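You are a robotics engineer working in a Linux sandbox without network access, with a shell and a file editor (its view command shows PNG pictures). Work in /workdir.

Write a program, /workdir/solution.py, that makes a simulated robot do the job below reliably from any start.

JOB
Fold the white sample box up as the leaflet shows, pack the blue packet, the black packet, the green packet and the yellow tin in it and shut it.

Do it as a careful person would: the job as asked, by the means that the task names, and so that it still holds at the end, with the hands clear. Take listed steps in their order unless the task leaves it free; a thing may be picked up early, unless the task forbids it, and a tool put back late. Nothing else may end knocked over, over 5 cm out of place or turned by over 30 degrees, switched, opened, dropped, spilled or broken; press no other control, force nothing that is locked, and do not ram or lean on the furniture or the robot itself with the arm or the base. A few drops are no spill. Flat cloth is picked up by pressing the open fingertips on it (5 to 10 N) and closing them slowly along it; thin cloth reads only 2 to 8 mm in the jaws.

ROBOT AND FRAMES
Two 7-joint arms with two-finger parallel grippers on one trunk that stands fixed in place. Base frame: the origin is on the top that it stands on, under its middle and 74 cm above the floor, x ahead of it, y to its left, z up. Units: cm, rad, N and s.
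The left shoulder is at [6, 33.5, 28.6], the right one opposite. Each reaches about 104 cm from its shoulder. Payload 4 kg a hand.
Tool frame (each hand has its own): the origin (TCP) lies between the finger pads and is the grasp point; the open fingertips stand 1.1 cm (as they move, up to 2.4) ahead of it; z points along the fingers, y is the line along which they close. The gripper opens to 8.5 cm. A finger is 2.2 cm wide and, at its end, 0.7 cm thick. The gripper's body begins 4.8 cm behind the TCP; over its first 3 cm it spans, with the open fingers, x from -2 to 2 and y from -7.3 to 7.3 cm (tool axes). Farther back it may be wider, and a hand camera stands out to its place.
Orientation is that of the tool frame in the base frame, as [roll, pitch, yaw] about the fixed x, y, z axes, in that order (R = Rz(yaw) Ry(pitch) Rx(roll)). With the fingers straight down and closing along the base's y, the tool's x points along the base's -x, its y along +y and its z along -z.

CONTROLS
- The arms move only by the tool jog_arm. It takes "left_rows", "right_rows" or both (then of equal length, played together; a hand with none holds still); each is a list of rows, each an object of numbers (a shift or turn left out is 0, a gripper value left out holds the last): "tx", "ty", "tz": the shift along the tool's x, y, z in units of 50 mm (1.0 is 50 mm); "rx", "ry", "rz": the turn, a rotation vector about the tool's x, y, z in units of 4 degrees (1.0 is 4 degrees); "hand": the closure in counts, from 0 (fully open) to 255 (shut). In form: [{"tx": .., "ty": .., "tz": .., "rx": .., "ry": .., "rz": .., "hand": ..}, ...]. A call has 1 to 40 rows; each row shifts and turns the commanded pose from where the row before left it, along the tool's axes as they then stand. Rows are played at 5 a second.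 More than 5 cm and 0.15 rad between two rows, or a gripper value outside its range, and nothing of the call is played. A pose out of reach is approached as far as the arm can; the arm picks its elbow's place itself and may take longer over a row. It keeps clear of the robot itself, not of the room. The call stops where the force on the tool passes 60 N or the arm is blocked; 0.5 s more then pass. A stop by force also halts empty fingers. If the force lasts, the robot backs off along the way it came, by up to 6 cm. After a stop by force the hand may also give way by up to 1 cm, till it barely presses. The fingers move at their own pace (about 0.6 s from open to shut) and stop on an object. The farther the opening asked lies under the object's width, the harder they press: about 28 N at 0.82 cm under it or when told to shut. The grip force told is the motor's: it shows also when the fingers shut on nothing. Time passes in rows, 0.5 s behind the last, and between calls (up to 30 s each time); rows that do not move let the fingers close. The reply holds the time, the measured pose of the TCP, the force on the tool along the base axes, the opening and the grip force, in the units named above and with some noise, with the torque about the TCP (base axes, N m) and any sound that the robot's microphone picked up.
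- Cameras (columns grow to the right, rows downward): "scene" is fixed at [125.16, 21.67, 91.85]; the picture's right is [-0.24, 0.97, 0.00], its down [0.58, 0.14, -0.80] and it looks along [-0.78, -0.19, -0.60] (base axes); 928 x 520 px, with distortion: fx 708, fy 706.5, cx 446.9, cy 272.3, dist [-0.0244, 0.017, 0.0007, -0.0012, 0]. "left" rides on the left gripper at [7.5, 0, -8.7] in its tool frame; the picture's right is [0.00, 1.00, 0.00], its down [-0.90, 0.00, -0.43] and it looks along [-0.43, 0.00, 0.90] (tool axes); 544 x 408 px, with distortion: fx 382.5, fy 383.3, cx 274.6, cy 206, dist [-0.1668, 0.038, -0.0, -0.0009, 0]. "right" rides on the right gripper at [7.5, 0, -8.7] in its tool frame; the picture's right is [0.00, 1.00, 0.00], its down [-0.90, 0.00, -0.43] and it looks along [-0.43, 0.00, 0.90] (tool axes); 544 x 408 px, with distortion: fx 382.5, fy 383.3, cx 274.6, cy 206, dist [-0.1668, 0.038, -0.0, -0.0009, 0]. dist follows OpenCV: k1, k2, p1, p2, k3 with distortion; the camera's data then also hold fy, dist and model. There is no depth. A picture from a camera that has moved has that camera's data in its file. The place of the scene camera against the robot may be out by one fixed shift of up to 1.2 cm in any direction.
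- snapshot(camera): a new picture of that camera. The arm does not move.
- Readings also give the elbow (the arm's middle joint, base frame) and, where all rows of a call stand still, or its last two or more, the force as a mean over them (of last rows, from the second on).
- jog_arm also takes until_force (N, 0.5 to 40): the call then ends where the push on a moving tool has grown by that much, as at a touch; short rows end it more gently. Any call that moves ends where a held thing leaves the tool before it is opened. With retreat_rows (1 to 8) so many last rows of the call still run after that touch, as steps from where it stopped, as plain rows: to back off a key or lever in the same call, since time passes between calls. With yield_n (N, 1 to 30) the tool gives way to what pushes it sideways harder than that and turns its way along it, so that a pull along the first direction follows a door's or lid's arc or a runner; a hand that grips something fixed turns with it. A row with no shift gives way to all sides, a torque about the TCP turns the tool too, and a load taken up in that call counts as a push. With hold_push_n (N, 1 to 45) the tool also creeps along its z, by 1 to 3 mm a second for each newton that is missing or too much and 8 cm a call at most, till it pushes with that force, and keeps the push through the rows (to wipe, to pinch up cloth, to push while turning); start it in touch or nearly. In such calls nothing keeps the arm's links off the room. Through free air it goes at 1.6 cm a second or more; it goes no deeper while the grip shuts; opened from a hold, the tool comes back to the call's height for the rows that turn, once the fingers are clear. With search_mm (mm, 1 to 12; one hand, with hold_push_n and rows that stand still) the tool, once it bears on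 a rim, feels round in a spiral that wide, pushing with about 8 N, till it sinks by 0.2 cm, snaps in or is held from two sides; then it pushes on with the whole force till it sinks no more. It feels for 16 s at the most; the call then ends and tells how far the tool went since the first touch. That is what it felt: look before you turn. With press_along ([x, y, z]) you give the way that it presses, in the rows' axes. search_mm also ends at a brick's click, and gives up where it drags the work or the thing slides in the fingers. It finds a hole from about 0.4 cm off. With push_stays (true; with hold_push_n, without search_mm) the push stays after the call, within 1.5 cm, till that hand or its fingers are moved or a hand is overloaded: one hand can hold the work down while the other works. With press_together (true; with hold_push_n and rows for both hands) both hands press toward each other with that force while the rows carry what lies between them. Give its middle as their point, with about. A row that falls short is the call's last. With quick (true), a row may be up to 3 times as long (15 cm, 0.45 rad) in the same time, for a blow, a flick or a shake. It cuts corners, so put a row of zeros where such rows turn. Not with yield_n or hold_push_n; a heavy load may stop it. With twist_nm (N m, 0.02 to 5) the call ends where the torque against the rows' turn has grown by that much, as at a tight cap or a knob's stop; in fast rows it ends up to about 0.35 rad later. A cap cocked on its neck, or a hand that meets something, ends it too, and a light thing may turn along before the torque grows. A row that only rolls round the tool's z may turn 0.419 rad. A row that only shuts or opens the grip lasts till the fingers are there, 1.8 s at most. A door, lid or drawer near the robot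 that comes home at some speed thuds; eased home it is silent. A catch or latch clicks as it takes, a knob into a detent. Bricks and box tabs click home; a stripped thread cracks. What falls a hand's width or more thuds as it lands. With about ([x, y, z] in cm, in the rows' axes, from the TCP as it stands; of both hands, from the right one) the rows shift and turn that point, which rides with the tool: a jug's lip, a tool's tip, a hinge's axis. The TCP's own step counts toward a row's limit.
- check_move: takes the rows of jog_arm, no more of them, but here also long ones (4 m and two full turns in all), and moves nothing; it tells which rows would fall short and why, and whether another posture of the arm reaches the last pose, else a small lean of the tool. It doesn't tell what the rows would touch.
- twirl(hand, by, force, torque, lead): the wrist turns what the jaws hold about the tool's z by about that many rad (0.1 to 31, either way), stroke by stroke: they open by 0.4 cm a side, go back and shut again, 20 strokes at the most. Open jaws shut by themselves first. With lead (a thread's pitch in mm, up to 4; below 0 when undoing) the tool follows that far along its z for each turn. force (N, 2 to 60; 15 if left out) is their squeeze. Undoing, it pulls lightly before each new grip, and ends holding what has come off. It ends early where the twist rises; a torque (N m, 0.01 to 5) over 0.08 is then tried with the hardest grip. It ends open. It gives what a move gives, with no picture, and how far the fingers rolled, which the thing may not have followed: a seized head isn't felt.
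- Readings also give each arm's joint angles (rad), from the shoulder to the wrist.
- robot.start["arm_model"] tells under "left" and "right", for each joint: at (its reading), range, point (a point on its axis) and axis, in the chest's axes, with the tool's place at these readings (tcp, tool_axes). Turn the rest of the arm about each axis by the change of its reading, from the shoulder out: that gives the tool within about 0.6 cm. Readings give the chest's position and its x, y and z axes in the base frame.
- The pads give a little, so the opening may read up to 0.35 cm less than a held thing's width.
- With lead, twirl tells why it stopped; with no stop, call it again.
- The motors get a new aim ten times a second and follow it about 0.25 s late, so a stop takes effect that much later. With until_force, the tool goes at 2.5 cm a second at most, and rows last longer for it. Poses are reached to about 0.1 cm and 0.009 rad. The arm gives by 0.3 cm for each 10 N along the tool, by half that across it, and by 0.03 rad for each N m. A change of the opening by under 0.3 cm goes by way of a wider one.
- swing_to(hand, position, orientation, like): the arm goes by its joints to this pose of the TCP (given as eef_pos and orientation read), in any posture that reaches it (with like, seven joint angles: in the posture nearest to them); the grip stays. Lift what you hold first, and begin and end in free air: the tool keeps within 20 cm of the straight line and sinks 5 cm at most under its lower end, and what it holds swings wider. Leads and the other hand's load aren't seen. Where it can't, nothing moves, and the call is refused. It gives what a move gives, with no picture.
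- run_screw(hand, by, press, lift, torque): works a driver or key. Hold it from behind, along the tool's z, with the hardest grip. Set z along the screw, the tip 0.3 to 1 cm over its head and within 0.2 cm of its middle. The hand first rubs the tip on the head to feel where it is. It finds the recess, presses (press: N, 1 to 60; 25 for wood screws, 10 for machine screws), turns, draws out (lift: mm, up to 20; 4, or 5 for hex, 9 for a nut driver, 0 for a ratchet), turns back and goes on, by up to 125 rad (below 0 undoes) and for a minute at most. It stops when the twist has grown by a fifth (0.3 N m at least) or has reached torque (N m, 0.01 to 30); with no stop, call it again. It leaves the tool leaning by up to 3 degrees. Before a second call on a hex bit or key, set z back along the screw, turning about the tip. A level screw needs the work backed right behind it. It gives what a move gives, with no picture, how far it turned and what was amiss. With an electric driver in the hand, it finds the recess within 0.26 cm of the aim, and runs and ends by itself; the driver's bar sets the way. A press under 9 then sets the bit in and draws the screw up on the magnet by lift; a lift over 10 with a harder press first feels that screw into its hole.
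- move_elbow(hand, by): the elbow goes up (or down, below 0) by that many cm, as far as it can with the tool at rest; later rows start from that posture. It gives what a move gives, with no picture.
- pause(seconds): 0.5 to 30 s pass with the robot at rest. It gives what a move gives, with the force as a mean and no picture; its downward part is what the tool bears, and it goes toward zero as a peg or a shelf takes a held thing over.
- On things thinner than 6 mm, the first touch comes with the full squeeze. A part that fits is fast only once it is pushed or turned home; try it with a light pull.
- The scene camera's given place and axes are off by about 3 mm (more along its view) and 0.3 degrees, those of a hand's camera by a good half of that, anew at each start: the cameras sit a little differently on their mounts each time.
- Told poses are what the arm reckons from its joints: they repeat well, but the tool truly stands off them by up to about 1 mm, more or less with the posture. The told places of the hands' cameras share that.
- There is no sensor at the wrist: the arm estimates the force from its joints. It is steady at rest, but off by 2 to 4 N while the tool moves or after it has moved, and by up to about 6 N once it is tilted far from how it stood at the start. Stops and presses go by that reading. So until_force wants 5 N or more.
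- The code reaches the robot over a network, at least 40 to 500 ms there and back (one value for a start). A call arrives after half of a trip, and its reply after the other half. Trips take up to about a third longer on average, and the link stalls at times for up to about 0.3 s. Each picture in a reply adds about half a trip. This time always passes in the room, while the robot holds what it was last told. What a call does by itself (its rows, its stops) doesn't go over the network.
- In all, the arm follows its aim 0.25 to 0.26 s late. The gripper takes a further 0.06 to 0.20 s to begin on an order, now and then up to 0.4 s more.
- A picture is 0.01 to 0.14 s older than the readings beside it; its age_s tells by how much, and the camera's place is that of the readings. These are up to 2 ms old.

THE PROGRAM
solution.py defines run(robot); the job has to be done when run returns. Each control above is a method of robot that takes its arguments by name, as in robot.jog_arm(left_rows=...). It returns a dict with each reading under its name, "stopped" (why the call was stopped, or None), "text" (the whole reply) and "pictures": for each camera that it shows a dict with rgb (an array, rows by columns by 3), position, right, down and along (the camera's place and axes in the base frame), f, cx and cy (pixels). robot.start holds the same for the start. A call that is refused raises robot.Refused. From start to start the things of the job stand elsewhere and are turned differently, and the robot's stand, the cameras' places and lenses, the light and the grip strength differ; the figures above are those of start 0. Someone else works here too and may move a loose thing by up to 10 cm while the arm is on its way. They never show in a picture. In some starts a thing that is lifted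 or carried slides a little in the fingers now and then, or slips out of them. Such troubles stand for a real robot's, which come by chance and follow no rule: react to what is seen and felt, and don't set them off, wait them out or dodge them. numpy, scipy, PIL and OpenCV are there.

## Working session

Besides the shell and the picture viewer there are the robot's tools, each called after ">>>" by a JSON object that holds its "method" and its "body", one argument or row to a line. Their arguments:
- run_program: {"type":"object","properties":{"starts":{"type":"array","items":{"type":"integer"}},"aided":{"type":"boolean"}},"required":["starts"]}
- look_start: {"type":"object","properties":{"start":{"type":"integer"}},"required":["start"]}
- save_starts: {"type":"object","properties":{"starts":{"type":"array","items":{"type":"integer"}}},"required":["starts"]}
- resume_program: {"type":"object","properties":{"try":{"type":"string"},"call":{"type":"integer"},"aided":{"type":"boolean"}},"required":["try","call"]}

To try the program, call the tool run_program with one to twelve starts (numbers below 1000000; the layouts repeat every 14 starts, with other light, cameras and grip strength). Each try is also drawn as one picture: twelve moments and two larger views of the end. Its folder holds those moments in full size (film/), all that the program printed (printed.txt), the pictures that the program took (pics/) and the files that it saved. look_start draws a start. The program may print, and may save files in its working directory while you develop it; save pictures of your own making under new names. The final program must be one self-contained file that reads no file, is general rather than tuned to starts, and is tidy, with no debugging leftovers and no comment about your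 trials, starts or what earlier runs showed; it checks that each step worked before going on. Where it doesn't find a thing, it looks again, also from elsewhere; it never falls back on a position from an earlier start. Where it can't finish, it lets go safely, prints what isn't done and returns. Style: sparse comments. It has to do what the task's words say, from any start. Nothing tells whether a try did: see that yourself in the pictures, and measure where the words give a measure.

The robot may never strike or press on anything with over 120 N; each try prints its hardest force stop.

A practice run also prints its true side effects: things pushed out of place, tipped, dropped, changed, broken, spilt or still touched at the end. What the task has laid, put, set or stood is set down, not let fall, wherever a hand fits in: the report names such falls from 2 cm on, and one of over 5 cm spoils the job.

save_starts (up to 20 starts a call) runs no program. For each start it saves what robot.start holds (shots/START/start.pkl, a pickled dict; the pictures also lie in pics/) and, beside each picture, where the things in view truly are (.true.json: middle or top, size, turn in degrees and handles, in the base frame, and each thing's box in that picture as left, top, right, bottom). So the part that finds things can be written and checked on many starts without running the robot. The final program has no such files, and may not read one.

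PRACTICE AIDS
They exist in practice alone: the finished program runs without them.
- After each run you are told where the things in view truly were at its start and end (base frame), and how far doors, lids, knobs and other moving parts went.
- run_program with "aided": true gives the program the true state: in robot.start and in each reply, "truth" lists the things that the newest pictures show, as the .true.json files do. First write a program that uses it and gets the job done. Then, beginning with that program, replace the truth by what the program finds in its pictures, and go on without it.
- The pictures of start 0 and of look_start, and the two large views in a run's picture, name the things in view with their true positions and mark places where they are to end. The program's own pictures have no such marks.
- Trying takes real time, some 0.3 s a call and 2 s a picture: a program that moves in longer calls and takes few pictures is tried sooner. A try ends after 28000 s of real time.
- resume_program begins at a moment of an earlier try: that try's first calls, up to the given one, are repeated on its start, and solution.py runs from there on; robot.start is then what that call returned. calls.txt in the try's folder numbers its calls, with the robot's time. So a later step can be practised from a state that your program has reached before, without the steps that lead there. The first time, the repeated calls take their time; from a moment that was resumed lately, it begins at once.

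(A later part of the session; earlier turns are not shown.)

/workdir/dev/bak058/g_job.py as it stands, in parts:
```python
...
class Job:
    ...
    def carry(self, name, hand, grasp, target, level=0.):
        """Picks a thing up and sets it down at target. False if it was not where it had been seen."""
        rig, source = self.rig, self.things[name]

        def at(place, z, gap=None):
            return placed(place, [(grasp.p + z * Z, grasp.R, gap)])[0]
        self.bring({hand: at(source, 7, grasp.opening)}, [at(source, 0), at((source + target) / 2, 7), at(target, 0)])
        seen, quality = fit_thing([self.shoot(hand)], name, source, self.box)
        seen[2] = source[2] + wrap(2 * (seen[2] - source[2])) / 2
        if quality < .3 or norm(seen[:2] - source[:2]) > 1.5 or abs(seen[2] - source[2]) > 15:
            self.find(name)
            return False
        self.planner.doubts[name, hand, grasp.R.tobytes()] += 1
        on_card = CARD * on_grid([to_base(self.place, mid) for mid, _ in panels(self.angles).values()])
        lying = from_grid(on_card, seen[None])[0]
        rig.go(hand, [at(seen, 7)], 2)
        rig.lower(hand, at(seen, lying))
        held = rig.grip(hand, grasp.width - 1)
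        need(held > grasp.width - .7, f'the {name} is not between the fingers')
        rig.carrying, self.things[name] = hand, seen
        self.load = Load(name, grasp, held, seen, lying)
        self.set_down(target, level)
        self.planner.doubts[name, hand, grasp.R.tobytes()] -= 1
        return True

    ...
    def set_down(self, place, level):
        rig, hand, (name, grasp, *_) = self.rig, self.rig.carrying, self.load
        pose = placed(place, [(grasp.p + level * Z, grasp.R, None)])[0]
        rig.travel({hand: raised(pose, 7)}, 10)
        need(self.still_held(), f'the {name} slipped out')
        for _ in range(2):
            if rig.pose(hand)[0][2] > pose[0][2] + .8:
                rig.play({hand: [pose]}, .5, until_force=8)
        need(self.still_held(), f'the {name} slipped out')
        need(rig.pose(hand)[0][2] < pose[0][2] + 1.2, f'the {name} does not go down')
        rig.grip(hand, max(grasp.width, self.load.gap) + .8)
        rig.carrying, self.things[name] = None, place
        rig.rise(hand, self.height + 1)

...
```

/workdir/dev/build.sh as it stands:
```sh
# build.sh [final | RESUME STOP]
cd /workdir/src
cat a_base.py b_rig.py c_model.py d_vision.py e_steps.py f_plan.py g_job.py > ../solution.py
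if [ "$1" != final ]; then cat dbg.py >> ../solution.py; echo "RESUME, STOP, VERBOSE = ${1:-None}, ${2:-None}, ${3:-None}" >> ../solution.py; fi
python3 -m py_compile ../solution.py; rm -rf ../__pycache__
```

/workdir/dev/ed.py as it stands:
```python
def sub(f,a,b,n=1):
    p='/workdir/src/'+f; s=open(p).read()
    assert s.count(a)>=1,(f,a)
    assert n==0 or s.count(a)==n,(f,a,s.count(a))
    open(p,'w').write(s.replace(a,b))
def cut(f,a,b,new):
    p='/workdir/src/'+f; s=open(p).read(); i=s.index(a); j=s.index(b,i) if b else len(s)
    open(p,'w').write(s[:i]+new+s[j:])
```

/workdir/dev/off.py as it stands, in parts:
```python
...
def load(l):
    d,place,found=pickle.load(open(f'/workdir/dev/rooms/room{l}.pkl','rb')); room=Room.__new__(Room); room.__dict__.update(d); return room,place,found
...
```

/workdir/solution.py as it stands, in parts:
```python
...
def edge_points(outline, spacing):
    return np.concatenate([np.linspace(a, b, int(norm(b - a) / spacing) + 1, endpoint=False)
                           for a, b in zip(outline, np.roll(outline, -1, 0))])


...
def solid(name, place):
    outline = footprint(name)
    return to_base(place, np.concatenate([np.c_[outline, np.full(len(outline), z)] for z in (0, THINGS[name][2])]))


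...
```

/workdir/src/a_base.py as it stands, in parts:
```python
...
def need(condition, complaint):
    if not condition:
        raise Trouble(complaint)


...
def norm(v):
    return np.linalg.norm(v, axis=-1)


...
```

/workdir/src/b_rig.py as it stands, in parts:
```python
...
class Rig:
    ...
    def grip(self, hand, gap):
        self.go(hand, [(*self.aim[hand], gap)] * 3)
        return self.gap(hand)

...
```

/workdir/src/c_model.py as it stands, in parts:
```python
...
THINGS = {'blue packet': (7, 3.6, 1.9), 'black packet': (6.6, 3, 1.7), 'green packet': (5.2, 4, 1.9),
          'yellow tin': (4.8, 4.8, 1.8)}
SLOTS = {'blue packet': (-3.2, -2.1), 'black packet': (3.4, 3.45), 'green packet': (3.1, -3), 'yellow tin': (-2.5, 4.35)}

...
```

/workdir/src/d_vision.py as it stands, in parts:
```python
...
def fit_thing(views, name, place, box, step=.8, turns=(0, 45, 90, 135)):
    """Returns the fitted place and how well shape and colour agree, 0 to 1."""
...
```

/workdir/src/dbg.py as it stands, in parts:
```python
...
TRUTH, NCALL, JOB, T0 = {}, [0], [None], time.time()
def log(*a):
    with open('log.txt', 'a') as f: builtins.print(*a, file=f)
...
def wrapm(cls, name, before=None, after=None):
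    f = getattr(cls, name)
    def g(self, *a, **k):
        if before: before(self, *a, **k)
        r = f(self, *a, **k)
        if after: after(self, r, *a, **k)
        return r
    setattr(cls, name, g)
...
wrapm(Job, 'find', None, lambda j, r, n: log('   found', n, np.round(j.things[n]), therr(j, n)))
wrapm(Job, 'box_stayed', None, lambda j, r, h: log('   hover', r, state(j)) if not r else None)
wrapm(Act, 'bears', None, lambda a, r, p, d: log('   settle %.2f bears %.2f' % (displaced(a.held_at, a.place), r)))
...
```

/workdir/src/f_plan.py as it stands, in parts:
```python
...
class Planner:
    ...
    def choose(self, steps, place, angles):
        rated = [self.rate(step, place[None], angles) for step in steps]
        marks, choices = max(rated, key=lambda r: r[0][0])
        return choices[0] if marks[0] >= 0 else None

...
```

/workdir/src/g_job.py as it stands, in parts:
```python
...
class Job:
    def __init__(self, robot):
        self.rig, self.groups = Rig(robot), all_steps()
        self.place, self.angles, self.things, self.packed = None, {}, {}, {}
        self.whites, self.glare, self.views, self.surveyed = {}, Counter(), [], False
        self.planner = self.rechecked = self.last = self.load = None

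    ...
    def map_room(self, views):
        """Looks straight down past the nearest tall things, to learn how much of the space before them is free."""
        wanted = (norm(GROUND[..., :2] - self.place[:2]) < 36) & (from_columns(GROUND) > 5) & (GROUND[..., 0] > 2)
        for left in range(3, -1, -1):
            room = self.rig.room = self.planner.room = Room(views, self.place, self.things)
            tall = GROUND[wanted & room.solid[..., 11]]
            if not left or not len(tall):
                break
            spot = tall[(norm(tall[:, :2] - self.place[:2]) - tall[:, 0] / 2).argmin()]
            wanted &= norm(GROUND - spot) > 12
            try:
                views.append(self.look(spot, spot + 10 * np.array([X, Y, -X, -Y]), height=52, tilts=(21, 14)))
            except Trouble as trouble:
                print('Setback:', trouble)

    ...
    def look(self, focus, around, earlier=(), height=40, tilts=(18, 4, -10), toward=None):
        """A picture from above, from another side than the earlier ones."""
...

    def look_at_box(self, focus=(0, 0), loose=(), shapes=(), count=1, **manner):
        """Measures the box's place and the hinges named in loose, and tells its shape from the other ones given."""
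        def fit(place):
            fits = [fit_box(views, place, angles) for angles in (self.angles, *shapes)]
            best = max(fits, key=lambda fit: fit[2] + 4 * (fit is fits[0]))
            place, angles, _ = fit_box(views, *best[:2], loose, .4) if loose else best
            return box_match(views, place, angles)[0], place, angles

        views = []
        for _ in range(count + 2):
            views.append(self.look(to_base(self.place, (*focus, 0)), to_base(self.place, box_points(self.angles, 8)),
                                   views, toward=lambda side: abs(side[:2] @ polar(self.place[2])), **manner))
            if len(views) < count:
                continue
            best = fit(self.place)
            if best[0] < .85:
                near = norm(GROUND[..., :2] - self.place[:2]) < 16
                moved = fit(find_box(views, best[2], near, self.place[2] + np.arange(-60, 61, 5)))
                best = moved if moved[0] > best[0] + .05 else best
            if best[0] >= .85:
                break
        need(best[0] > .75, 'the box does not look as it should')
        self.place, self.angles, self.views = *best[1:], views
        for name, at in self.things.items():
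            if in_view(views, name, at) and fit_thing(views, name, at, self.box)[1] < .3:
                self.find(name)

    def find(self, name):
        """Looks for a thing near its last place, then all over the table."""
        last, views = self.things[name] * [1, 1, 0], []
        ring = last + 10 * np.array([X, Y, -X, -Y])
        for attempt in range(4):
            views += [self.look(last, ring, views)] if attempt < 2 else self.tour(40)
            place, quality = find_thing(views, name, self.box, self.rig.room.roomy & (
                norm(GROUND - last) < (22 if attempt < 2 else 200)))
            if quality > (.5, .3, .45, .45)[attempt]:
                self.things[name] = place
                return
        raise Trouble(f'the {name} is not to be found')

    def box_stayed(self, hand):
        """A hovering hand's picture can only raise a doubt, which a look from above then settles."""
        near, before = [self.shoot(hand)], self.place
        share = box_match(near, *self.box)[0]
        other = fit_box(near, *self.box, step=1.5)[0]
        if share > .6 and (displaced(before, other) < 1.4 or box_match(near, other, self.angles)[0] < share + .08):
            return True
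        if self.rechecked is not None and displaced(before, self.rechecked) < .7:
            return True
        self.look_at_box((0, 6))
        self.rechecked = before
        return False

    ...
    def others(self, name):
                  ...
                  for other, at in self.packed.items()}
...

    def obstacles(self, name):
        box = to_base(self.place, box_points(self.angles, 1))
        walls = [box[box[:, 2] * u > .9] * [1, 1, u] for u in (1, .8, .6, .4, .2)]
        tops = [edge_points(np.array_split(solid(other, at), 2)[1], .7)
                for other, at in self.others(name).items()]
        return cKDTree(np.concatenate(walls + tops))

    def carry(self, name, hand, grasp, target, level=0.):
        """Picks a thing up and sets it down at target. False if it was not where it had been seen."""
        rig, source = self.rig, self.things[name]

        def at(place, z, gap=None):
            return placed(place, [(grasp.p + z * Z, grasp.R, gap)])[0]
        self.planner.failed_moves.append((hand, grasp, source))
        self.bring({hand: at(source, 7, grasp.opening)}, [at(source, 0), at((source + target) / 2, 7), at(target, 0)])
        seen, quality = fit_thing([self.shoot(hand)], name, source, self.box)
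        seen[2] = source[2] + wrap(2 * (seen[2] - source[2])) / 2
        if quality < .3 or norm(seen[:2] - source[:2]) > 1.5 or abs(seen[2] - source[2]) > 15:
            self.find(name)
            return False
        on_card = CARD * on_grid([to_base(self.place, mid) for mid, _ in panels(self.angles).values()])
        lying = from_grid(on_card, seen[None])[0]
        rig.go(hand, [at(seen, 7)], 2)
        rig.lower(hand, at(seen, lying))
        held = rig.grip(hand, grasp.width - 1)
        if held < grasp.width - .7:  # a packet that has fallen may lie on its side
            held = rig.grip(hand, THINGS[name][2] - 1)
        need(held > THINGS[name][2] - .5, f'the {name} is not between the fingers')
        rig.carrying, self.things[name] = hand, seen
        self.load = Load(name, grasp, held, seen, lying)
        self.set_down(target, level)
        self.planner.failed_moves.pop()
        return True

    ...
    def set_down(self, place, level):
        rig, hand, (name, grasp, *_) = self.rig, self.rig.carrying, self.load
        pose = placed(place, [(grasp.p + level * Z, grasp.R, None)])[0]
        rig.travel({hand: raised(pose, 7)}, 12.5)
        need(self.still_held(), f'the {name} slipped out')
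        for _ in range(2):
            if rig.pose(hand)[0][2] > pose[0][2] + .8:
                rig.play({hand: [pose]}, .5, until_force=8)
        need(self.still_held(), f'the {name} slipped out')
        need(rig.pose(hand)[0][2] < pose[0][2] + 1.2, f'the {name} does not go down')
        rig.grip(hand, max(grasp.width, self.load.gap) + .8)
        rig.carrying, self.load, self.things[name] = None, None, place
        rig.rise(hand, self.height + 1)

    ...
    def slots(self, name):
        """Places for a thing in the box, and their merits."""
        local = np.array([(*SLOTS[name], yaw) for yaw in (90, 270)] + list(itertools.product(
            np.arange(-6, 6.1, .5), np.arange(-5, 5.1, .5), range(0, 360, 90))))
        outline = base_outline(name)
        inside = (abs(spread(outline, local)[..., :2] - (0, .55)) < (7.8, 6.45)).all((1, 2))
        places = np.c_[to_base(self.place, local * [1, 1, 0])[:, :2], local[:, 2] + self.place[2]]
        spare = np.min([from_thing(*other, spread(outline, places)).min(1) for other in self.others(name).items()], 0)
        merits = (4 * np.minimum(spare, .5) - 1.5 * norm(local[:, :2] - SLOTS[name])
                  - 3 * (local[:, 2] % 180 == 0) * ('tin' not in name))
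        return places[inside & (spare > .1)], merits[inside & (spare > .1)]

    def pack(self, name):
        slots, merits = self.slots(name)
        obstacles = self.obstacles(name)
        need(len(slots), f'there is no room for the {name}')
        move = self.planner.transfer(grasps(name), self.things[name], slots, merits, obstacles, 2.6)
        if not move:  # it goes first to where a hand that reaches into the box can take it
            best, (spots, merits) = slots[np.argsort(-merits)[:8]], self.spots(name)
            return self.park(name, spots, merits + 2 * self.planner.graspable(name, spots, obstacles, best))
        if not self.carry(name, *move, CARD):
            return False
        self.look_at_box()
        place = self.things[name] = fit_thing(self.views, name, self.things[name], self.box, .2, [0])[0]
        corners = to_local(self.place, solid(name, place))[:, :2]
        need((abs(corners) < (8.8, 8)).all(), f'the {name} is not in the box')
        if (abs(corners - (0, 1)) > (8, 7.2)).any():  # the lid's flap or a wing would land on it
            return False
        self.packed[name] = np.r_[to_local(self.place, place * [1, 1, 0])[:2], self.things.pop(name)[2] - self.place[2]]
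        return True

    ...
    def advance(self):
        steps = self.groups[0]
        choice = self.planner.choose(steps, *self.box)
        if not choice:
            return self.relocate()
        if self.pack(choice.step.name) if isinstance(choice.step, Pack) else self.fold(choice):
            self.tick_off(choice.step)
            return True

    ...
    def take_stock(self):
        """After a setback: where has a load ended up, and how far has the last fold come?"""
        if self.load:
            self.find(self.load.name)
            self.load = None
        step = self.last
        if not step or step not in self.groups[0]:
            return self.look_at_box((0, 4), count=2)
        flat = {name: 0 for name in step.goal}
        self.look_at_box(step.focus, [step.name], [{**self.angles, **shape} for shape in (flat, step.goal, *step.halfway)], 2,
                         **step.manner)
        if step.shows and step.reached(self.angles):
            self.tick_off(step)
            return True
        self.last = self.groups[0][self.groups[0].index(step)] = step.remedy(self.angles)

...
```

View /workdir/dev/v.png

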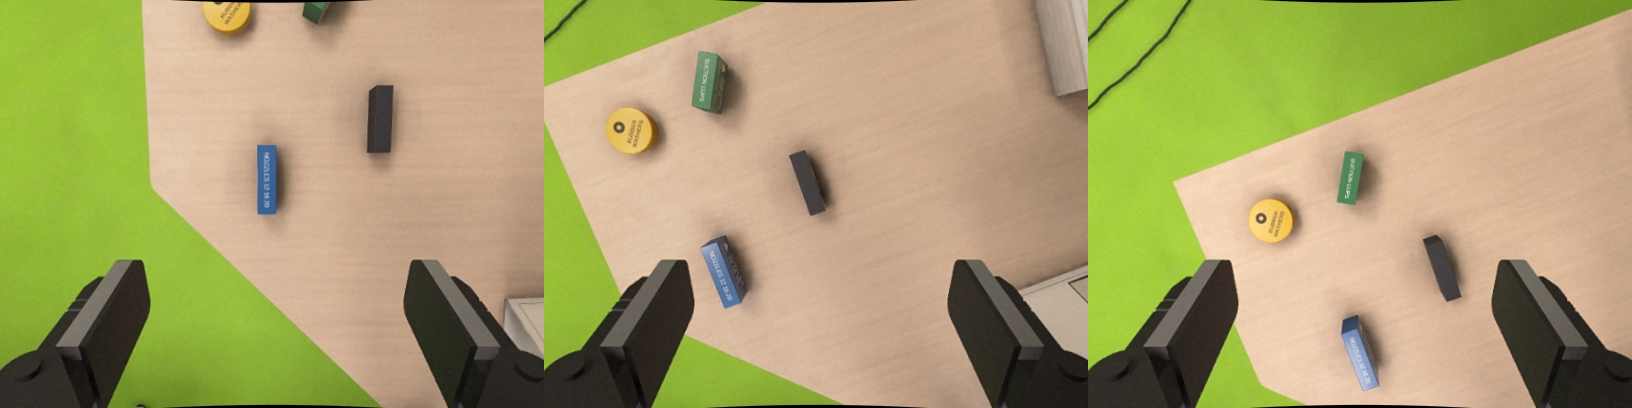

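```bash
cd /workdir/src; python3 - <<'EOF'
exec(open('../dev/ed.py').read())
import re
for f in 'c_model.py d_vision.py e_steps.py g_job.py'.split():
    s=open(f).read(); open(f,'w').write(s.replace('THINGS[name]','SIZES[name]'))
sub('c_model.py','''SLOTS = {''','''TIPPED = ' on its side'
SIZES = {**THINGS, **{name + TIPPED: (a, c, b) for name, (a, b, c) in THINGS.items() if 'packet' in name}}
SLOTS = {''')
sub('g_job.py','''        if held < grasp.width - .7:  # a packet that has fallen may lie on its side
            held = rig.grip(hand, SIZES[name][2] - 1)
        need(held > SIZES[name][2] - .5, f'the {name} is not between the fingers')
''','''        need(held > grasp.width - .7, f'the {name} is not between the fingers')
''')
sub('g_job.py','''rig.carrying, self.load, self.things[name] = None, None, place''','''rig.carrying, self.things[name] = None, place''')
sub('g_job.py','''        """After a setback: where has a load ended up, and how far has the last fold come?"""
        if self.load:
            self.find(self.load.name)
            self.load = None
''','''        """After a setback: how does the thing last handled lie, and how far has the last fold come?"""
        if self.handled in self.things:
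            self.recover(self.handled)
''')
sub('g_job.py','self.last = self.load = None','self.last = self.load = self.handled = None')
sub('g_job.py','''        steps = self.groups[0]
        choice = self.planner.choose(steps, *self.box)
''','''        self.handled = None
        choice = self.planner.choose(self.groups[0], *self.box)
''')
sub('g_job.py','''        rig, source = self.rig, self.things[name]

''','''        rig, source, self.handled = self.rig, self.things[name], name

''')
sub('g_job.py','''        rig, source = self.rig, self.things[name]
''','''        rig, source, self.handled = self.rig, self.things[name], name
''')
sub('g_job.py','''self.look(spot, spot + 10 * np.array([X, Y, -X, -Y]), height=52, tilts=(21, 14))''','''self.look_at_spot(spot, height=52, tilts=(21, 14))''')
sub('g_job.py','''    def look_at_box(self''','''    def look_at_spot(self, spot, earlier=(), **manner):
        return self.look(spot, spot + 10 * np.array([X, Y, -X, -Y]), earlier, **manner)

    def look_at_box(self''')
sub('g_job.py','''        ring = last + 10 * np.array([X, Y, -X, -Y])
''','')
sub('g_job.py','[self.look(last, ring, views)]','[self.look_at_spot(last, views)]')
sub('g_job.py','''    def box_stayed(self''','''    def recover(self, name):
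        """Finds a thing after a mishap, which may have left a packet lying on its side."""
        self.find(name)
        view, flat = self.look_at_spot(self.things[name] * [1, 1, 0]), name.removesuffix(TIPPED)
        place = self.things.pop(name)
        fits = {shape: fit_thing([view], shape, place, self.box) for shape in SIZES if shape.startswith(flat)}
        self.handled = max(fits, key=lambda shape: fits[shape][1] - .15 * (shape != flat))
        self.things[self.handled] = fits[self.handled][0] if fits[self.handled][1] > .5 else place

    def box_stayed(self''')
sub('g_job.py','''        local = np.array([(*SLOTS[name], yaw)''','''        slot = SLOTS[name.removesuffix(TIPPED)]
        local = np.array([(*slot, yaw)''')
sub('g_job.py','''norm(local[:, :2] - SLOTS[name])''','''norm(local[:, :2] - slot)''')
sub('g_job.py','''    def pack(self, name):
''','''    def pack(self, name):
        name = name if name in self.things else name + TIPPED
''')
sub('dbg.py',"wrapm(Job, 'box_stayed'","wrapm(Job, 'recover', None, lambda j, r, n: log('   recovered', j.handled, np.round(j.things[j.handled], 1), TRUTH.get(n.removesuffix(TIPPED), {}).get('centre')))\nwrapm(Job, 'box_stayed'")
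EOF
grep -n "THINGS\|SIZES" *.py | cut -c1-150; sh ../dev/build.sh "'/workdir/runs/076_start195/state325.pkl'"; ls ../runs/076_start195/state*; sed -n 320,328p ../runs/076_start195/calls.txt
```

```text
c_model.py:35:THINGS = {'blue packet': (7, 3.6, 1.9), 'black packet': (6.6, 3, 1.7), 'green packet': (5.2, 4, 1.9),
c_model.py:38:SIZES = {**THINGS, **{name + TIPPED: (a, c, b) for name, (a, b, c) in THINGS.items() if 'packet' in name}}
c_model.py:73:    p, half = abs(to_local(place, points)[..., :2]), np.array(SIZES[name][:2]) / 2
c_model.py:80:    a, b = np.array(SIZES[name][:2]) / 2
c_model.py:92:    return to_base(place, np.concatenate([np.c_[outline, np.full(len(outline), z)] for z in (0, SIZES[name][2])]))
d_vision.py:113:        half, u = np.array(SIZES[name][:2]) / 2, np.linspace(-.85, .85, 9)
d_vision.py:114:        rims = [np.array([(*corner, SIZES[name][2]) for s in SIGNS for t in u for corner in ((s * a, t * b), (t * a, s * b))])
e_steps.py:399:        width = SIZES[name][roll % 180 == 0]
e_steps.py:401:        drawback = abs(lean) / 30 + (abs(lean) > 30) + (lean > 30) + 2 * (width > SIZES[name][1]) + 1.5 * (spare < 2)
e_steps.py:414:            p = tip(off * back + SIZES[name][2] * Z, R, 1, 1.1 * side * R[:, 0] * (lean > 0))[0]
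e_steps.py:445:        *([Pack(name)] for name in THINGS),
g_job.py:91:            found = {name: find_thing(views, name, self.box, roomy) for name in THINGS}
g_job.py:94:            if seen and len(self.things) == len(THINGS):
g_job.py:97:        need(len(self.things) == len(THINGS), 'not found: ' + ', '.join(set(THINGS) - set(self.things)))
g_job.py:195:        fits = {shape: fit_thing([view], shape, place, self.box) for shape in SIZES if shape.startswith(flat)}
../runs/076_start195/state325.pkl
../runs/076_start195/state340.pkl
../runs/076_start195/state361.pkl
../runs/076_start195/state379.pkl
../runs/076_start195/state391.pkl
../runs/076_start195/state396.pkl
../runs/076_start195/state401.pkl
../runs/076_start195/state411.pkl
../runs/076_start195/state421.pkl
../runs/076_start195/state431.pkl
../runs/076_start195/state442.pkl
../runs/076_start195/state453.pkl
../runs/076_start195/state463.pkl
../runs/076_start195/state474.pkl
320 938.4 s snapshot
321 941.2 s jog_arm
322 941.5 s snapshot
323 944.6 s jog_arm
324 946.0 s move_elbow
325 946.3 s snapshot
326 954.2 s jog_arm
327 957.4 s move_elbow
328 957.7 s snapshot
```

>>> {"method": "resume_program", "body": {
  "try": "runs/076_start195",
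  "call": 325,
  "aided": true
}}

```text
start 195: the program ran to its end; ended at 1370 s after 177 calls; force stops 0; side effects: none; picture: runs/077_start195/film.png
truly, at the start (base frame, cm): white sample box middle [47.9, 13.3, 0.2], turned -173.0 degrees; blue packet middle [37.2, 46.2, 1.0], turned -60.0 degrees; white sample box inside top [48.0, 13.1, 0.3], turned -173.0 degrees; black packet middle [45.3, 37.4, 0.9], turned -130.0 degrees; green packet middle [55.3, 44.1, 1.0], turned 177.0 degrees; yellow tin middle [57.2, 52.9, 0.9], turned -38.0 degrees; white sample box right back ear middle [38.1, 1.8, 0.2], turned to 0.0 degrees (shut 90.0, open 0.0); leaflet middle [17.4, 0.6, 13.3], turned 92.0 degrees; white sample box right side middle [36.8, 11.9, 0.2], turned to -0.0 degrees (shut 90.0, open 0.0); white sample box right lid wing middle [40.3, -8.1, 0.2], turned to 0.0 degrees (shut 90.0, open 0.0); white sample box back wall middle [49.2, 3.1, 0.2], turned to -0.0 degrees (shut 90.0, open 0.0); white sample box lid middle [50.4, -6.5, 0.2], turned to -0.0 degrees (shut 90.0, open 0.0); white sample box right front ear middle [35.6, 22.1, 0.2], turned to -0.0 degrees (shut 90.0, open 0.0); white sample box lid flap middle [51.5, -15.7, 0.2], turned to 0.0 degrees (shut 90.0, open 0.0); white sample box left back ear middle [60.3, 4.5, 0.2], turned to 0.0 degrees (shut 90.0, open 0.0); white sample box front wall middle [46.7, 23.4, 0.2], turned to -0.0 degrees (shut 90.0, open 0.0)
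truly, at the end (base frame, cm): white sample box middle [54.3, 1.4, 0.2], turned 179.0 degrees; black nozzle holder middle [37.0, -43.0, 2.6], turned -90.0 degrees; red suction cup middle [43.0, -34.0, 0.9], turned -90.0 degrees; green seal ring middle [49.0, -43.0, 1.5], turned -90.0 degrees; seal rest middle [49.0, -43.0, 0.8], turned 90.0 degrees; grey end plate middle [41.0, -64.0, 1.8], turned 90.0 degrees
truly, parts that move: white sample box right back ear turns from 90 (shut) to 0 (open) degrees: 0 at the start, 0 to 90.1 on the way, 89.6 at the end; white sample box right side turns from 90 (shut) to 0 (open) degrees: -0 at the start, -0 to 89.2 on the way, 89.2 at the end; white sample box right lid wing turns from 90 (shut) to 0 (open) degrees: 0 at the start, 0 to 94.7 on the way, 94.5 at the end; white sample box back wall turns from 90 (shut) to 0 (open) degrees: -0 at the start, -0.1 to 90.5 on the way, 89.6 at the end; white sample box lid turns from 90 (shut) to 0 (open) degrees: -0 at the start, -0.2 to 90.8 on the way, 90.8 at the end; white sample box right front ear turns from 90 (shut) to 0 (open) degrees: -0 at the start, -0 to 89.6 on the way, 89.6 at the end; white sample box lid flap turns from 90 (shut) to 0 (open) degrees: 0 at the start, 0 to 109.1 on the way, 89.3 at the end; white sample box left back ear turns from 90 (shut) to 0 (open) degrees: 0 at the start, 0 to 90.1 on the way, 89.6 at the end
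```

```bash
cd /workdir/runs/077_start195; cut -c1-220 log.txt
```

```text
[325 946s 96r] PACK blue packet left db0.0 [ 40.  49. -14.] -> [ 57.   3. 448.] 
## Setback: the blue packet is not between the fingers
   found blue packet [ 40.  49. 350.] err [-0.1 -0.2]
   recovered blue packet on its side [ 40.   48.8 360. ] [40.0, 49.0, 1.8]
[343 990s 122r] PACK blue packet on its side left db0.0 [ 40.  49. 360.] -> [ 57.   3. 268.] 
[356 1022s 143r] PACK black packet left db0.0 [46. 37.  0.] -> [ 50.  -2. 267.] err [-0.1 -0.5]
## Setback: the black packet is not between the fingers
   found black packet [46. 36.  3.] err [ 0.1 -0.6]
   recovered black packet on its side [46.  36.8 -1.5] [45.9, 36.9, 1.5]
[373 1056s 165r] PACK black packet on its side left db0.0 [46. 37. -2.] -> [ 51.  -2. 268.] 
[385 1084s 184r] PACK green packet left db0.0 [59. 43. -6.] -> [ 51.   4. 268.] err [ 0.  -0.2]
## Setback: the green packet is not between the fingers
   found green packet [ 58.  43. 315.] err [-0.1 -0.1]
   recovered green packet on its side [ 58.7  42.8 336. ] [58.6, 42.8, 2.0]
[402 1119s 205r] PACK green packet on its side left db0.0 [ 59.  43. 336.] -> [ 51.   5. 268.] 
[413 1146s 222r] PACK yellow tin left db0.0 [57. 53.  0.] -> [ 56.  -3. 267.] err [0.05 0.2 ]
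     >> 420 jog_arm stopped in row 10 (left hand): the force on the tool changed by as much as was asked
     >> 421 jog_arm stopped in row 3 (left hand): the force on the tool changed by as much as was asked
## Setback: the yellow tin does not go down
   found yellow tin [57. 53.  0.] err [ 0.1 -0.1]
   recovered yellow tin [57.4 52.8  0. ] [57.3, 52.9, 0.9]
[438 1204s 261r] PACK yellow tin left db0.0 [57. 53.  0.] -> [ 56.  -3. 448.] err [ 0.15 -0.05]
[450 1235s 280r] FOLD back right 0 0
   look at [ 54.    1.5 178.5] err [ 0.21 -0.24] 0.5 m0.98 n1 back=17 | bw=23 fw=89 iw=92 llwng=98 lf=57 rlwng=95 wt=85
[466 1276s 319r] FOLD lid right 0 0
   look at [ 54.5   1.4 178.6] err [-0.19  0.09] -0.4 m0.97 n2 lid=89 | bw=90 fw=90 iw=96 llwng=98 l=91 lf=89 rlwng=94 wt=83
## The box is folded, packed and shut.
END 400r bw=90 fw=90 iw=96 lbe=90 lfe=90 llwng=98 ls=89 l=91 lf=89 rbe=90 rfe=90 rlwng=94 rs=89 wt=83
```

```bash
cd /workdir/src; python3 - <<'EOF'
exec(open('../dev/ed.py').read())
sub('g_job.py','''        tops = [edge_points(np.array_split(solid(other, at), 2)[1], .7)
                for other, at in self.others(name).items()]
        return cKDTree(np.concatenate(walls + tops))
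''','''        rims = [edge_points(np.array_split(solid(other, at), 2)[1], .7) * [1, 1, u]
                for other, at in self.others(name).items() for u in (1, .5)]
        return cKDTree(np.concatenate(walls + rims))
''')
EOF
sh ../dev/build.sh; tail -1 ../solution.py
```

```text
RESUME, STOP, VERBOSE = None, None, None
```

>>> {"method": "run_program", "body": {
  "starts": [196,197,200,201,204,206,207,208,183,187,190,193],
  "aided": true
}}

```text
start 196: the simulator could not run this start; take another

start 197: the program ran to its end; ended at 1526 s after 461 calls; force stops 0; side effects: none; picture: runs/078_start197/film.png
truly, at the start (base frame, cm): white sample box middle [17.0, -4.1, 0.2], turned -160.0 degrees; blue packet middle [24.3, 20.4, 1.0], turned 63.0 degrees; white sample box inside top [17.1, -4.2, 0.3], turned -160.0 degrees; black packet middle [17.2, 39.5, 0.9], turned 168.0 degrees; green packet middle [8.2, 20.2, 1.0], turned -164.0 degrees; yellow tin middle [17.0, 29.1, 0.9], turned 103.0 degrees; white sample box left side middle [27.5, -0.2, 0.2], turned to -0.0 degrees (shut 90.0, open 0.0); white sample box left front ear middle [23.9, 9.4, 0.2], turned to -0.0 degrees (shut 90.0, open 0.0); white sample box left back ear middle [31.1, -9.7, 0.2], turned to 0.0 degrees (shut 90.0, open 0.0); white sample box front wall middle [13.4, 5.5, 0.2], turned to -0.0 degrees (shut 90.0, open 0.0); white sample box wall top middle [12.4, 8.2, 0.2], turned to -0.0 degrees (shut 90.0, open 0.0); white sample box left lid wing middle [33.6, -19.5, 0.2], turned to -0.0 degrees (shut 90.0, open 0.0); white sample box back wall middle [20.6, -13.7, 0.2], turned to -0.0 degrees (shut 90.0, open 0.0); white sample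 box inner wall middle [11.4, 10.9, 0.2], turned to -0.0 degrees (shut 90.0, open 0.0); white sample box lid middle [24.0, -22.7, 0.2], turned to -0.0 degrees (shut 90.0, open 0.0); white sample box right side middle [6.5, -8.0, 0.2], turned to -0.0 degrees (shut 90.0, open 0.0)
truly, at the end (base frame, cm): white sample box middle [23.5, 30.1, 0.2], turned -2.0 degrees; white sample box right back ear middle [29.5, 37.3, 2.7], turned to 89.5 degrees (shut 90.0, open 0.0); white sample box right lid wing middle [31.5, 30.2, 3.3], turned to 96.3 degrees (shut 90.0, open 0.0); white sample box right side middle [32.2, 29.9, 2.7], turned to 89.2 degrees (shut 90.0, open 0.0); white sample box lid middle [23.5, 30.7, 5.3], turned to 91.0 degrees (shut 90.0, open 0.0); white sample box back wall middle [23.7, 37.8, 2.7], turned to 89.0 degrees (shut 90.0, open 0.0); white sample box wall top middle [23.3, 22.8, 5.3], turned to 85.8 degrees (shut 90.0, open 0.0); white sample box right front ear middle [29.0, 22.6, 2.7], turned to 89.6 degrees (shut 90.0, open 0.0); white sample box lid flap middle [23.3, 23.5, 3.1], turned to 89.0 degrees (shut 90.0, open 0.0); white sample box inner wall middle [23.3, 23.2, 2.8], turned to 93.3 degrees (shut 90.0, open 0.0); white sample box front wall middle [23.3, 22.4, 2.7], turned to 89.4 degrees (shut 90.0, open 0.0); white sample box left lid wing middle [15.5, 30.6, 3.3], turned to 95.3 degrees (shut 90.0, open 0.0); white sample box left side middle [14.8, 30.4, 2.7], turned to 89.2 degrees (shut 90.0, open 0.0)
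truly, parts that move: white sample box left side turns from 90 (shut) to 0 (open) degrees: -0 at the start, -0 to 146.9 on the way, 89.2 at the end; white sample box left front ear turns from 90 (shut) to 0 (open) degrees: -0 at the start, -27.9 to 158.2 on the way, 89.6 at the end; white sample box left back ear turns from 90 (shut) to 0 (open) degrees: 0 at the start, -27.9 to 157.6 on the way, 89.5 at the end; white sample box front wall turns from 90 (shut) to 0 (open) degrees: -0 at the start, -0.1 to 90.5 on the way, 89.4 at the end; white sample box wall top turns from 90 (shut) to 0 (open) degrees: -0 at the start, -0.8 to 92.5 on the way, 85.8 at the end; white sample box left lid wing turns from 90 (shut) to 0 (open) degrees: -0 at the start, -0 to 167.4 on the way, 95.3 at the end; white sample box back wall turns from 90 (shut) to 0 (open) degrees: -0 at the start, -0.6 to 90.5 on the way, 89 at the end; white sample box inner wall turns from 90 (shut) to 0 (open) degrees: -0 at the start, -0.1 to 98.9 on the way, 93.3 at the end

start 200: the simulator could not run this start; take another

start 201: the simulator could not run this start; take another

start 204: the program ran to its end; ended at 1383 s after 427 calls; force stops 0; side effects: none; picture: runs/078_start204/film.png
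truly, at the start (base frame, cm): white sample box middle [23.9, 0.4, 0.2], turned 161.0 degrees; blue packet middle [46.9, 22.1, 1.0], turned -132.0 degrees; white sample box inside top [23.8, 0.2, 0.3], turned 161.0 degrees; black packet middle [39.3, 15.0, 0.9], turned 98.0 degrees; green packet middle [23.9, 27.3, 1.0], turned -176.0 degrees; yellow tin middle [41.2, 29.8, 0.9], turned 13.0 degrees; white sample box left side middle [34.5, -3.3, 0.2], turned to 0.0 degrees (shut 90.0, open 0.0); white sample box left front ear middle [37.8, 6.4, 0.2], turned to -0.0 degrees (shut 90.0, open 0.0); white sample box left back ear middle [31.1, -12.9, 0.2], turned to 0.0 degrees (shut 90.0, open 0.0); white sample box front wall middle [27.2, 10.1, 0.2], turned to -0.0 degrees (shut 90.0, open 0.0); white sample box wall top middle [28.1, 12.8, 0.2], turned to -0.0 degrees (shut 90.0, open 0.0); white sample box inner wall middle [29.1, 15.5, 0.2], turned to -0.0 degrees (shut 90.0, open 0.0); white sample box back wall middle [20.5, -9.3, 0.2], turned to -0.0 degrees (shut 90.0, open 0.0); white sample box left lid wing middle [26.9, -22.0, 0.2], turned to 0.0 degrees (shut 90.0, open 0.0); white sample box right side middle [13.3, 4.1, 0.2], turned to -0.0 degrees (shut 90.0, open 0.0); white sample box right front ear middle [16.6, 13.7, 0.2], turned to -0.0 degrees (shut 90.0, open 0.0)
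truly, at the end (base frame, cm): white sample box left back ear middle [32.7, 25.7, 2.7], turned to 89.6 degrees (shut 90.0, open 0.0); white sample box back wall middle [36.8, 21.4, 2.7], turned to 90.0 degrees (shut 90.0, open 0.0); white sample box lid middle [31.3, 16.8, 5.2], turned to 90.6 degrees (shut 90.0, open 0.0); white sample box left lid wing middle [25.9, 22.7, 3.2], turned to 95.0 degrees (shut 90.0, open 0.0); white sample box left side middle [25.3, 23.1, 2.7], turned to 89.3 degrees (shut 90.0, open 0.0)
truly, parts that move: white sample box left side turns from 90 (shut) to 0 (open) degrees: 0 at the start, 0 to 146.5 on the way, 89.3 at the end; white sample box left front ear turns from 90 (shut) to 0 (open) degrees: -0 at the start, -27.9 to 155.3 on the way, 89.6 at the end; white sample box left back ear turns from 90 (shut) to 0 (open) degrees: 0 at the start, -27.9 to 155.6 on the way, 89.6 at the end; white sample box front wall turns from 90 (shut) to 0 (open) degrees: -0 at the start, -0.5 to 90.6 on the way, 89.4 at the end; white sample box wall top turns from 90 (shut) to 0 (open) degrees: -0 at the start, -1 to 97.5 on the way, 86.6 at the end; white sample box inner wall turns from 90 (shut) to 0 (open) degrees: -0 at the start, -0 to 110 on the way, 92.6 at the end; white sample box back wall turns from 90 (shut) to 0 (open) degrees: -0 at the start, -0.3 to 90.5 on the way, 90 at the end; white sample box left lid wing turns from 90 (shut) to 0 (open) degrees: 0 at the start, 0 to 168 on the way, 95 at the end

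start 206: the simulator could not run this start; take another

start 207: the program ran to its end; ended at 1272 s after 400 calls; force stops 0; side effects: none; picture: runs/078_start207/film.png
truly, at the start (base frame, cm): white sample box middle [19.9, -7.7, 0.2], turned -161.0 degrees; blue packet middle [28.6, 16.1, 1.0], turned 104.0 degrees; white sample box inside top [19.9, -7.9, 0.3], turned -161.0 degrees; black packet middle [27.9, 28.1, 0.9], turned -35.0 degrees; green packet middle [1.5, 24.2, 1.0], turned -175.0 degrees; yellow tin middle [17.9, 22.7, 0.9], turned 78.0 degrees; white sample box left front ear middle [27.2, 5.6, 0.2], turned to -0.0 degrees (shut 90.0, open 0.0); white sample box left side middle [30.5, -4.1, 0.2], turned to 0.0 degrees (shut 90.0, open 0.0); white sample box left back ear middle [33.8, -13.8, 0.2], turned to 0.0 degrees (shut 90.0, open 0.0); white sample box front wall middle [16.6, 2.0, 0.2], turned to -0.0 degrees (shut 90.0, open 0.0); white sample box wall top middle [15.7, 4.7, 0.2], turned to -0.0 degrees (shut 90.0, open 0.0); white sample box inner wall middle [14.8, 7.4, 0.2], turned to -0.0 degrees (shut 90.0, open 0.0); white sample box back wall middle [23.2, -17.4, 0.2], turned to -0.0 degrees (shut 90.0, open 0.0); white sample box left lid wing middle [36.0, -23.6, 0.2], turned to 0.0 degrees (shut 90.0, open 0.0)
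truly, at the end (base frame, cm): white sample box middle [28.0, -26.2, 0.2], turned -144.0 degrees; blue packet middle [29.3, -21.9, 1.3], turned 129.0 degrees; white sample box inside top [28.1, -26.3, 0.3], turned -144.0 degrees; black packet middle [27.3, -30.9, 1.2], turned 126.0 degrees; green packet middle [23.8, -26.0, 1.3], turned -54.0 degrees; yellow tin middle [32.7, -28.4, 1.2], turned -66.0 degrees; white sample box back wall middle [32.5, -32.4, 2.7], turned to 89.7 degrees (shut 90.0, open 0.0); white sample box left back ear middle [37.0, -28.7, 2.7], turned to 89.6 degrees (shut 90.0, open 0.0); white sample box lid middle [28.3, -26.6, 5.2], turned to 90.9 degrees (shut 90.0, open 0.0); white sample box right back ear middle [27.6, -35.5, 2.7], turned to 89.6 degrees (shut 90.0, open 0.0); white sample box left lid wing middle [34.6, -21.6, 3.2], turned to 95.3 degrees (shut 90.0, open 0.0); white sample box right lid wing middle [21.6, -31.1, 3.2], turned to 95.3 degrees (shut 90.0, open 0.0); white sample box left side middle [35.0, -21.1, 2.7], turned to 89.3 degrees (shut 90.0, open 0.0); white sample box right side middle [21.0, -31.3, 2.7], turned to 89.3 degrees (shut 90.0, open 0.0); white sample box wall top middle [23.7, -20.2, 5.3], turned to 75.7 degrees (shut 90.0, open 0.0); white sample box lid flap middle [24.1, -20.8, 3.0], turned to 89.2 degrees (shut 90.0, open 0.0)
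truly, parts that move: white sample box left front ear turns from 90 (shut) to 0 (open) degrees: -0 at the start, -27.9 to 154.4 on the way, 89.6 at the end; white sample box left side turns from 90 (shut) to 0 (open) degrees: 0 at the start, 0 to 146.8 on the way, 89.3 at the end; white sample box left back ear turns from 90 (shut) to 0 (open) degrees: 0 at the start, -27.9 to 153.1 on the way, 89.6 at the end; white sample box front wall turns from 90 (shut) to 0 (open) degrees: -0 at the start, -0.1 to 90.7 on the way, 89.6 at the end; white sample box wall top turns from 90 (shut) to 0 (open) degrees: -0 at the start, -2.3 to 79.6 on the way, 75.7 at the end; white sample box inner wall turns from 90 (shut) to 0 (open) degrees: -0 at the start, -0 to 122.8 on the way, 103.3 at the end; white sample box back wall turns from 90 (shut) to 0 (open) degrees: -0 at the start, -0.6 to 90.5 on the way, 89.7 at the end; white sample box left lid wing turns from 90 (shut) to 0 (open) degrees: 0 at the start, 0 to 168.4 on the way, 95.3 at the end

start 208: the simulator could not run this start; take another

start 183: the simulator could not run this start; take another

start 187: the simulator could not run this start; take another

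start 190: the simulator could not run this start; take another

start 193: the program ran to its end; ended at 1479 s after 437 calls; force stops 0; side effects: none; picture: runs/078_start193/film.png
truly, at the start (base frame, cm): white sample box middle [19.9, -7.7, 0.2], turned -161.0 degrees; blue packet middle [28.6, 16.1, 1.0], turned 104.0 degrees; white sample box inside top [19.9, -7.9, 0.3], turned -161.0 degrees; black packet middle [27.9, 28.1, 0.9], turned -35.0 degrees; green packet middle [1.5, 24.2, 1.0], turned -175.0 degrees; yellow tin middle [17.9, 22.7, 0.9], turned 78.0 degrees; white sample box left side middle [30.5, -4.1, 0.2], turned to 0.0 degrees (shut 90.0, open 0.0); white sample box left front ear middle [27.2, 5.6, 0.2], turned to -0.0 degrees (shut 90.0, open 0.0); white sample box left back ear middle [33.8, -13.8, 0.2], turned to 0.0 degrees (shut 90.0, open 0.0); white sample box front wall middle [16.6, 2.0, 0.2], turned to -0.0 degrees (shut 90.0, open 0.0); white sample box wall top middle [15.7, 4.7, 0.2], turned to -0.0 degrees (shut 90.0, open 0.0); white sample box back wall middle [23.2, -17.4, 0.2], turned to -0.0 degrees (shut 90.0, open 0.0); white sample box inner wall middle [14.8, 7.4, 0.2], turned to -0.0 degrees (shut 90.0, open 0.0); white sample box left lid wing middle [36.0, -23.6, 0.2], turned to 0.0 degrees (shut 90.0, open 0.0); white sample box lid middle [26.3, -26.6, 0.2], turned to -0.0 degrees (shut 90.0, open 0.0); white sample box right side middle [9.3, -11.3, 0.2], turned to -0.0 degrees (shut 90.0, open 0.0)
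truly, at the end (base frame, cm): white sample box middle [27.3, -24.7, 0.2], turned -141.0 degrees; blue packet middle [28.2, -20.6, 1.3], turned -52.0 degrees; white sample box inside top [27.4, -24.8, 0.3], turned -141.0 degrees; black packet middle [26.7, -29.8, 1.2], turned 128.0 degrees; green packet middle [23.0, -24.4, 1.3], turned 129.0 degrees; yellow tin middle [32.1, -26.2, 1.2], turned 28.0 degrees; white sample box back wall middle [32.1, -30.6, 2.7], turned to 90.0 degrees (shut 90.0, open 0.0); white sample box left back ear middle [36.5, -26.7, 2.7], turned to 89.6 degrees (shut 90.0, open 0.0); white sample box right back ear middle [27.4, -34.0, 2.7], turned to 89.6 degrees (shut 90.0, open 0.0); white sample box lid middle [27.6, -25.1, 5.2], turned to 90.3 degrees (shut 90.0, open 0.0); white sample box left lid wing middle [33.6, -19.8, 3.3], turned to 97.2 degrees (shut 90.0, open 0.0); white sample box right lid wing middle [21.2, -29.8, 3.3], turned to 97.3 degrees (shut 90.0, open 0.0); white sample box left side middle [34.1, -19.2, 2.7], turned to 89.2 degrees (shut 90.0, open 0.0); white sample box right side middle [20.6, -30.1, 2.7], turned to 89.2 degrees (shut 90.0, open 0.0); white sample box wall top middle [22.7, -18.9, 5.3], turned to 86.9 degrees (shut 90.0, open 0.0); white sample box lid flap middle [23.2, -19.5, 3.1], turned to 89.9 degrees (shut 90.0, open 0.0)
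truly, parts that move: white sample box left side turns from 90 (shut) to 0 (open) degrees: 0 at the start, 0 to 146.6 on the way, 89.2 at the end; white sample box left front ear turns from 90 (shut) to 0 (open) degrees: -0 at the start, -27.9 to 154 on the way, 89.6 at the end; white sample box left back ear turns from 90 (shut) to 0 (open) degrees: 0 at the start, -27.9 to 151.6 on the way, 89.6 at the end; white sample box front wall turns from 90 (shut) to 0 (open) degrees: -0 at the start, -0.1 to 90.5 on the way, 89.4 at the end; white sample box wall top turns from 90 (shut) to 0 (open) degrees: -0 at the start, -0.1 to 96 on the way, 86.9 at the end; white sample box back wall turns from 90 (shut) to 0 (open) degrees: -0 at the start, -0.5 to 90.5 on the way, 90 at the end; white sample box inner wall turns from 90 (shut) to 0 (open) degrees: -0 at the start, -0 to 98.2 on the way, 92.3 at the end; white sample box left lid wing turns from 90 (shut) to 0 (open) degrees: 0 at the start, 0 to 170.1 on the way, 97.2 at the end
```

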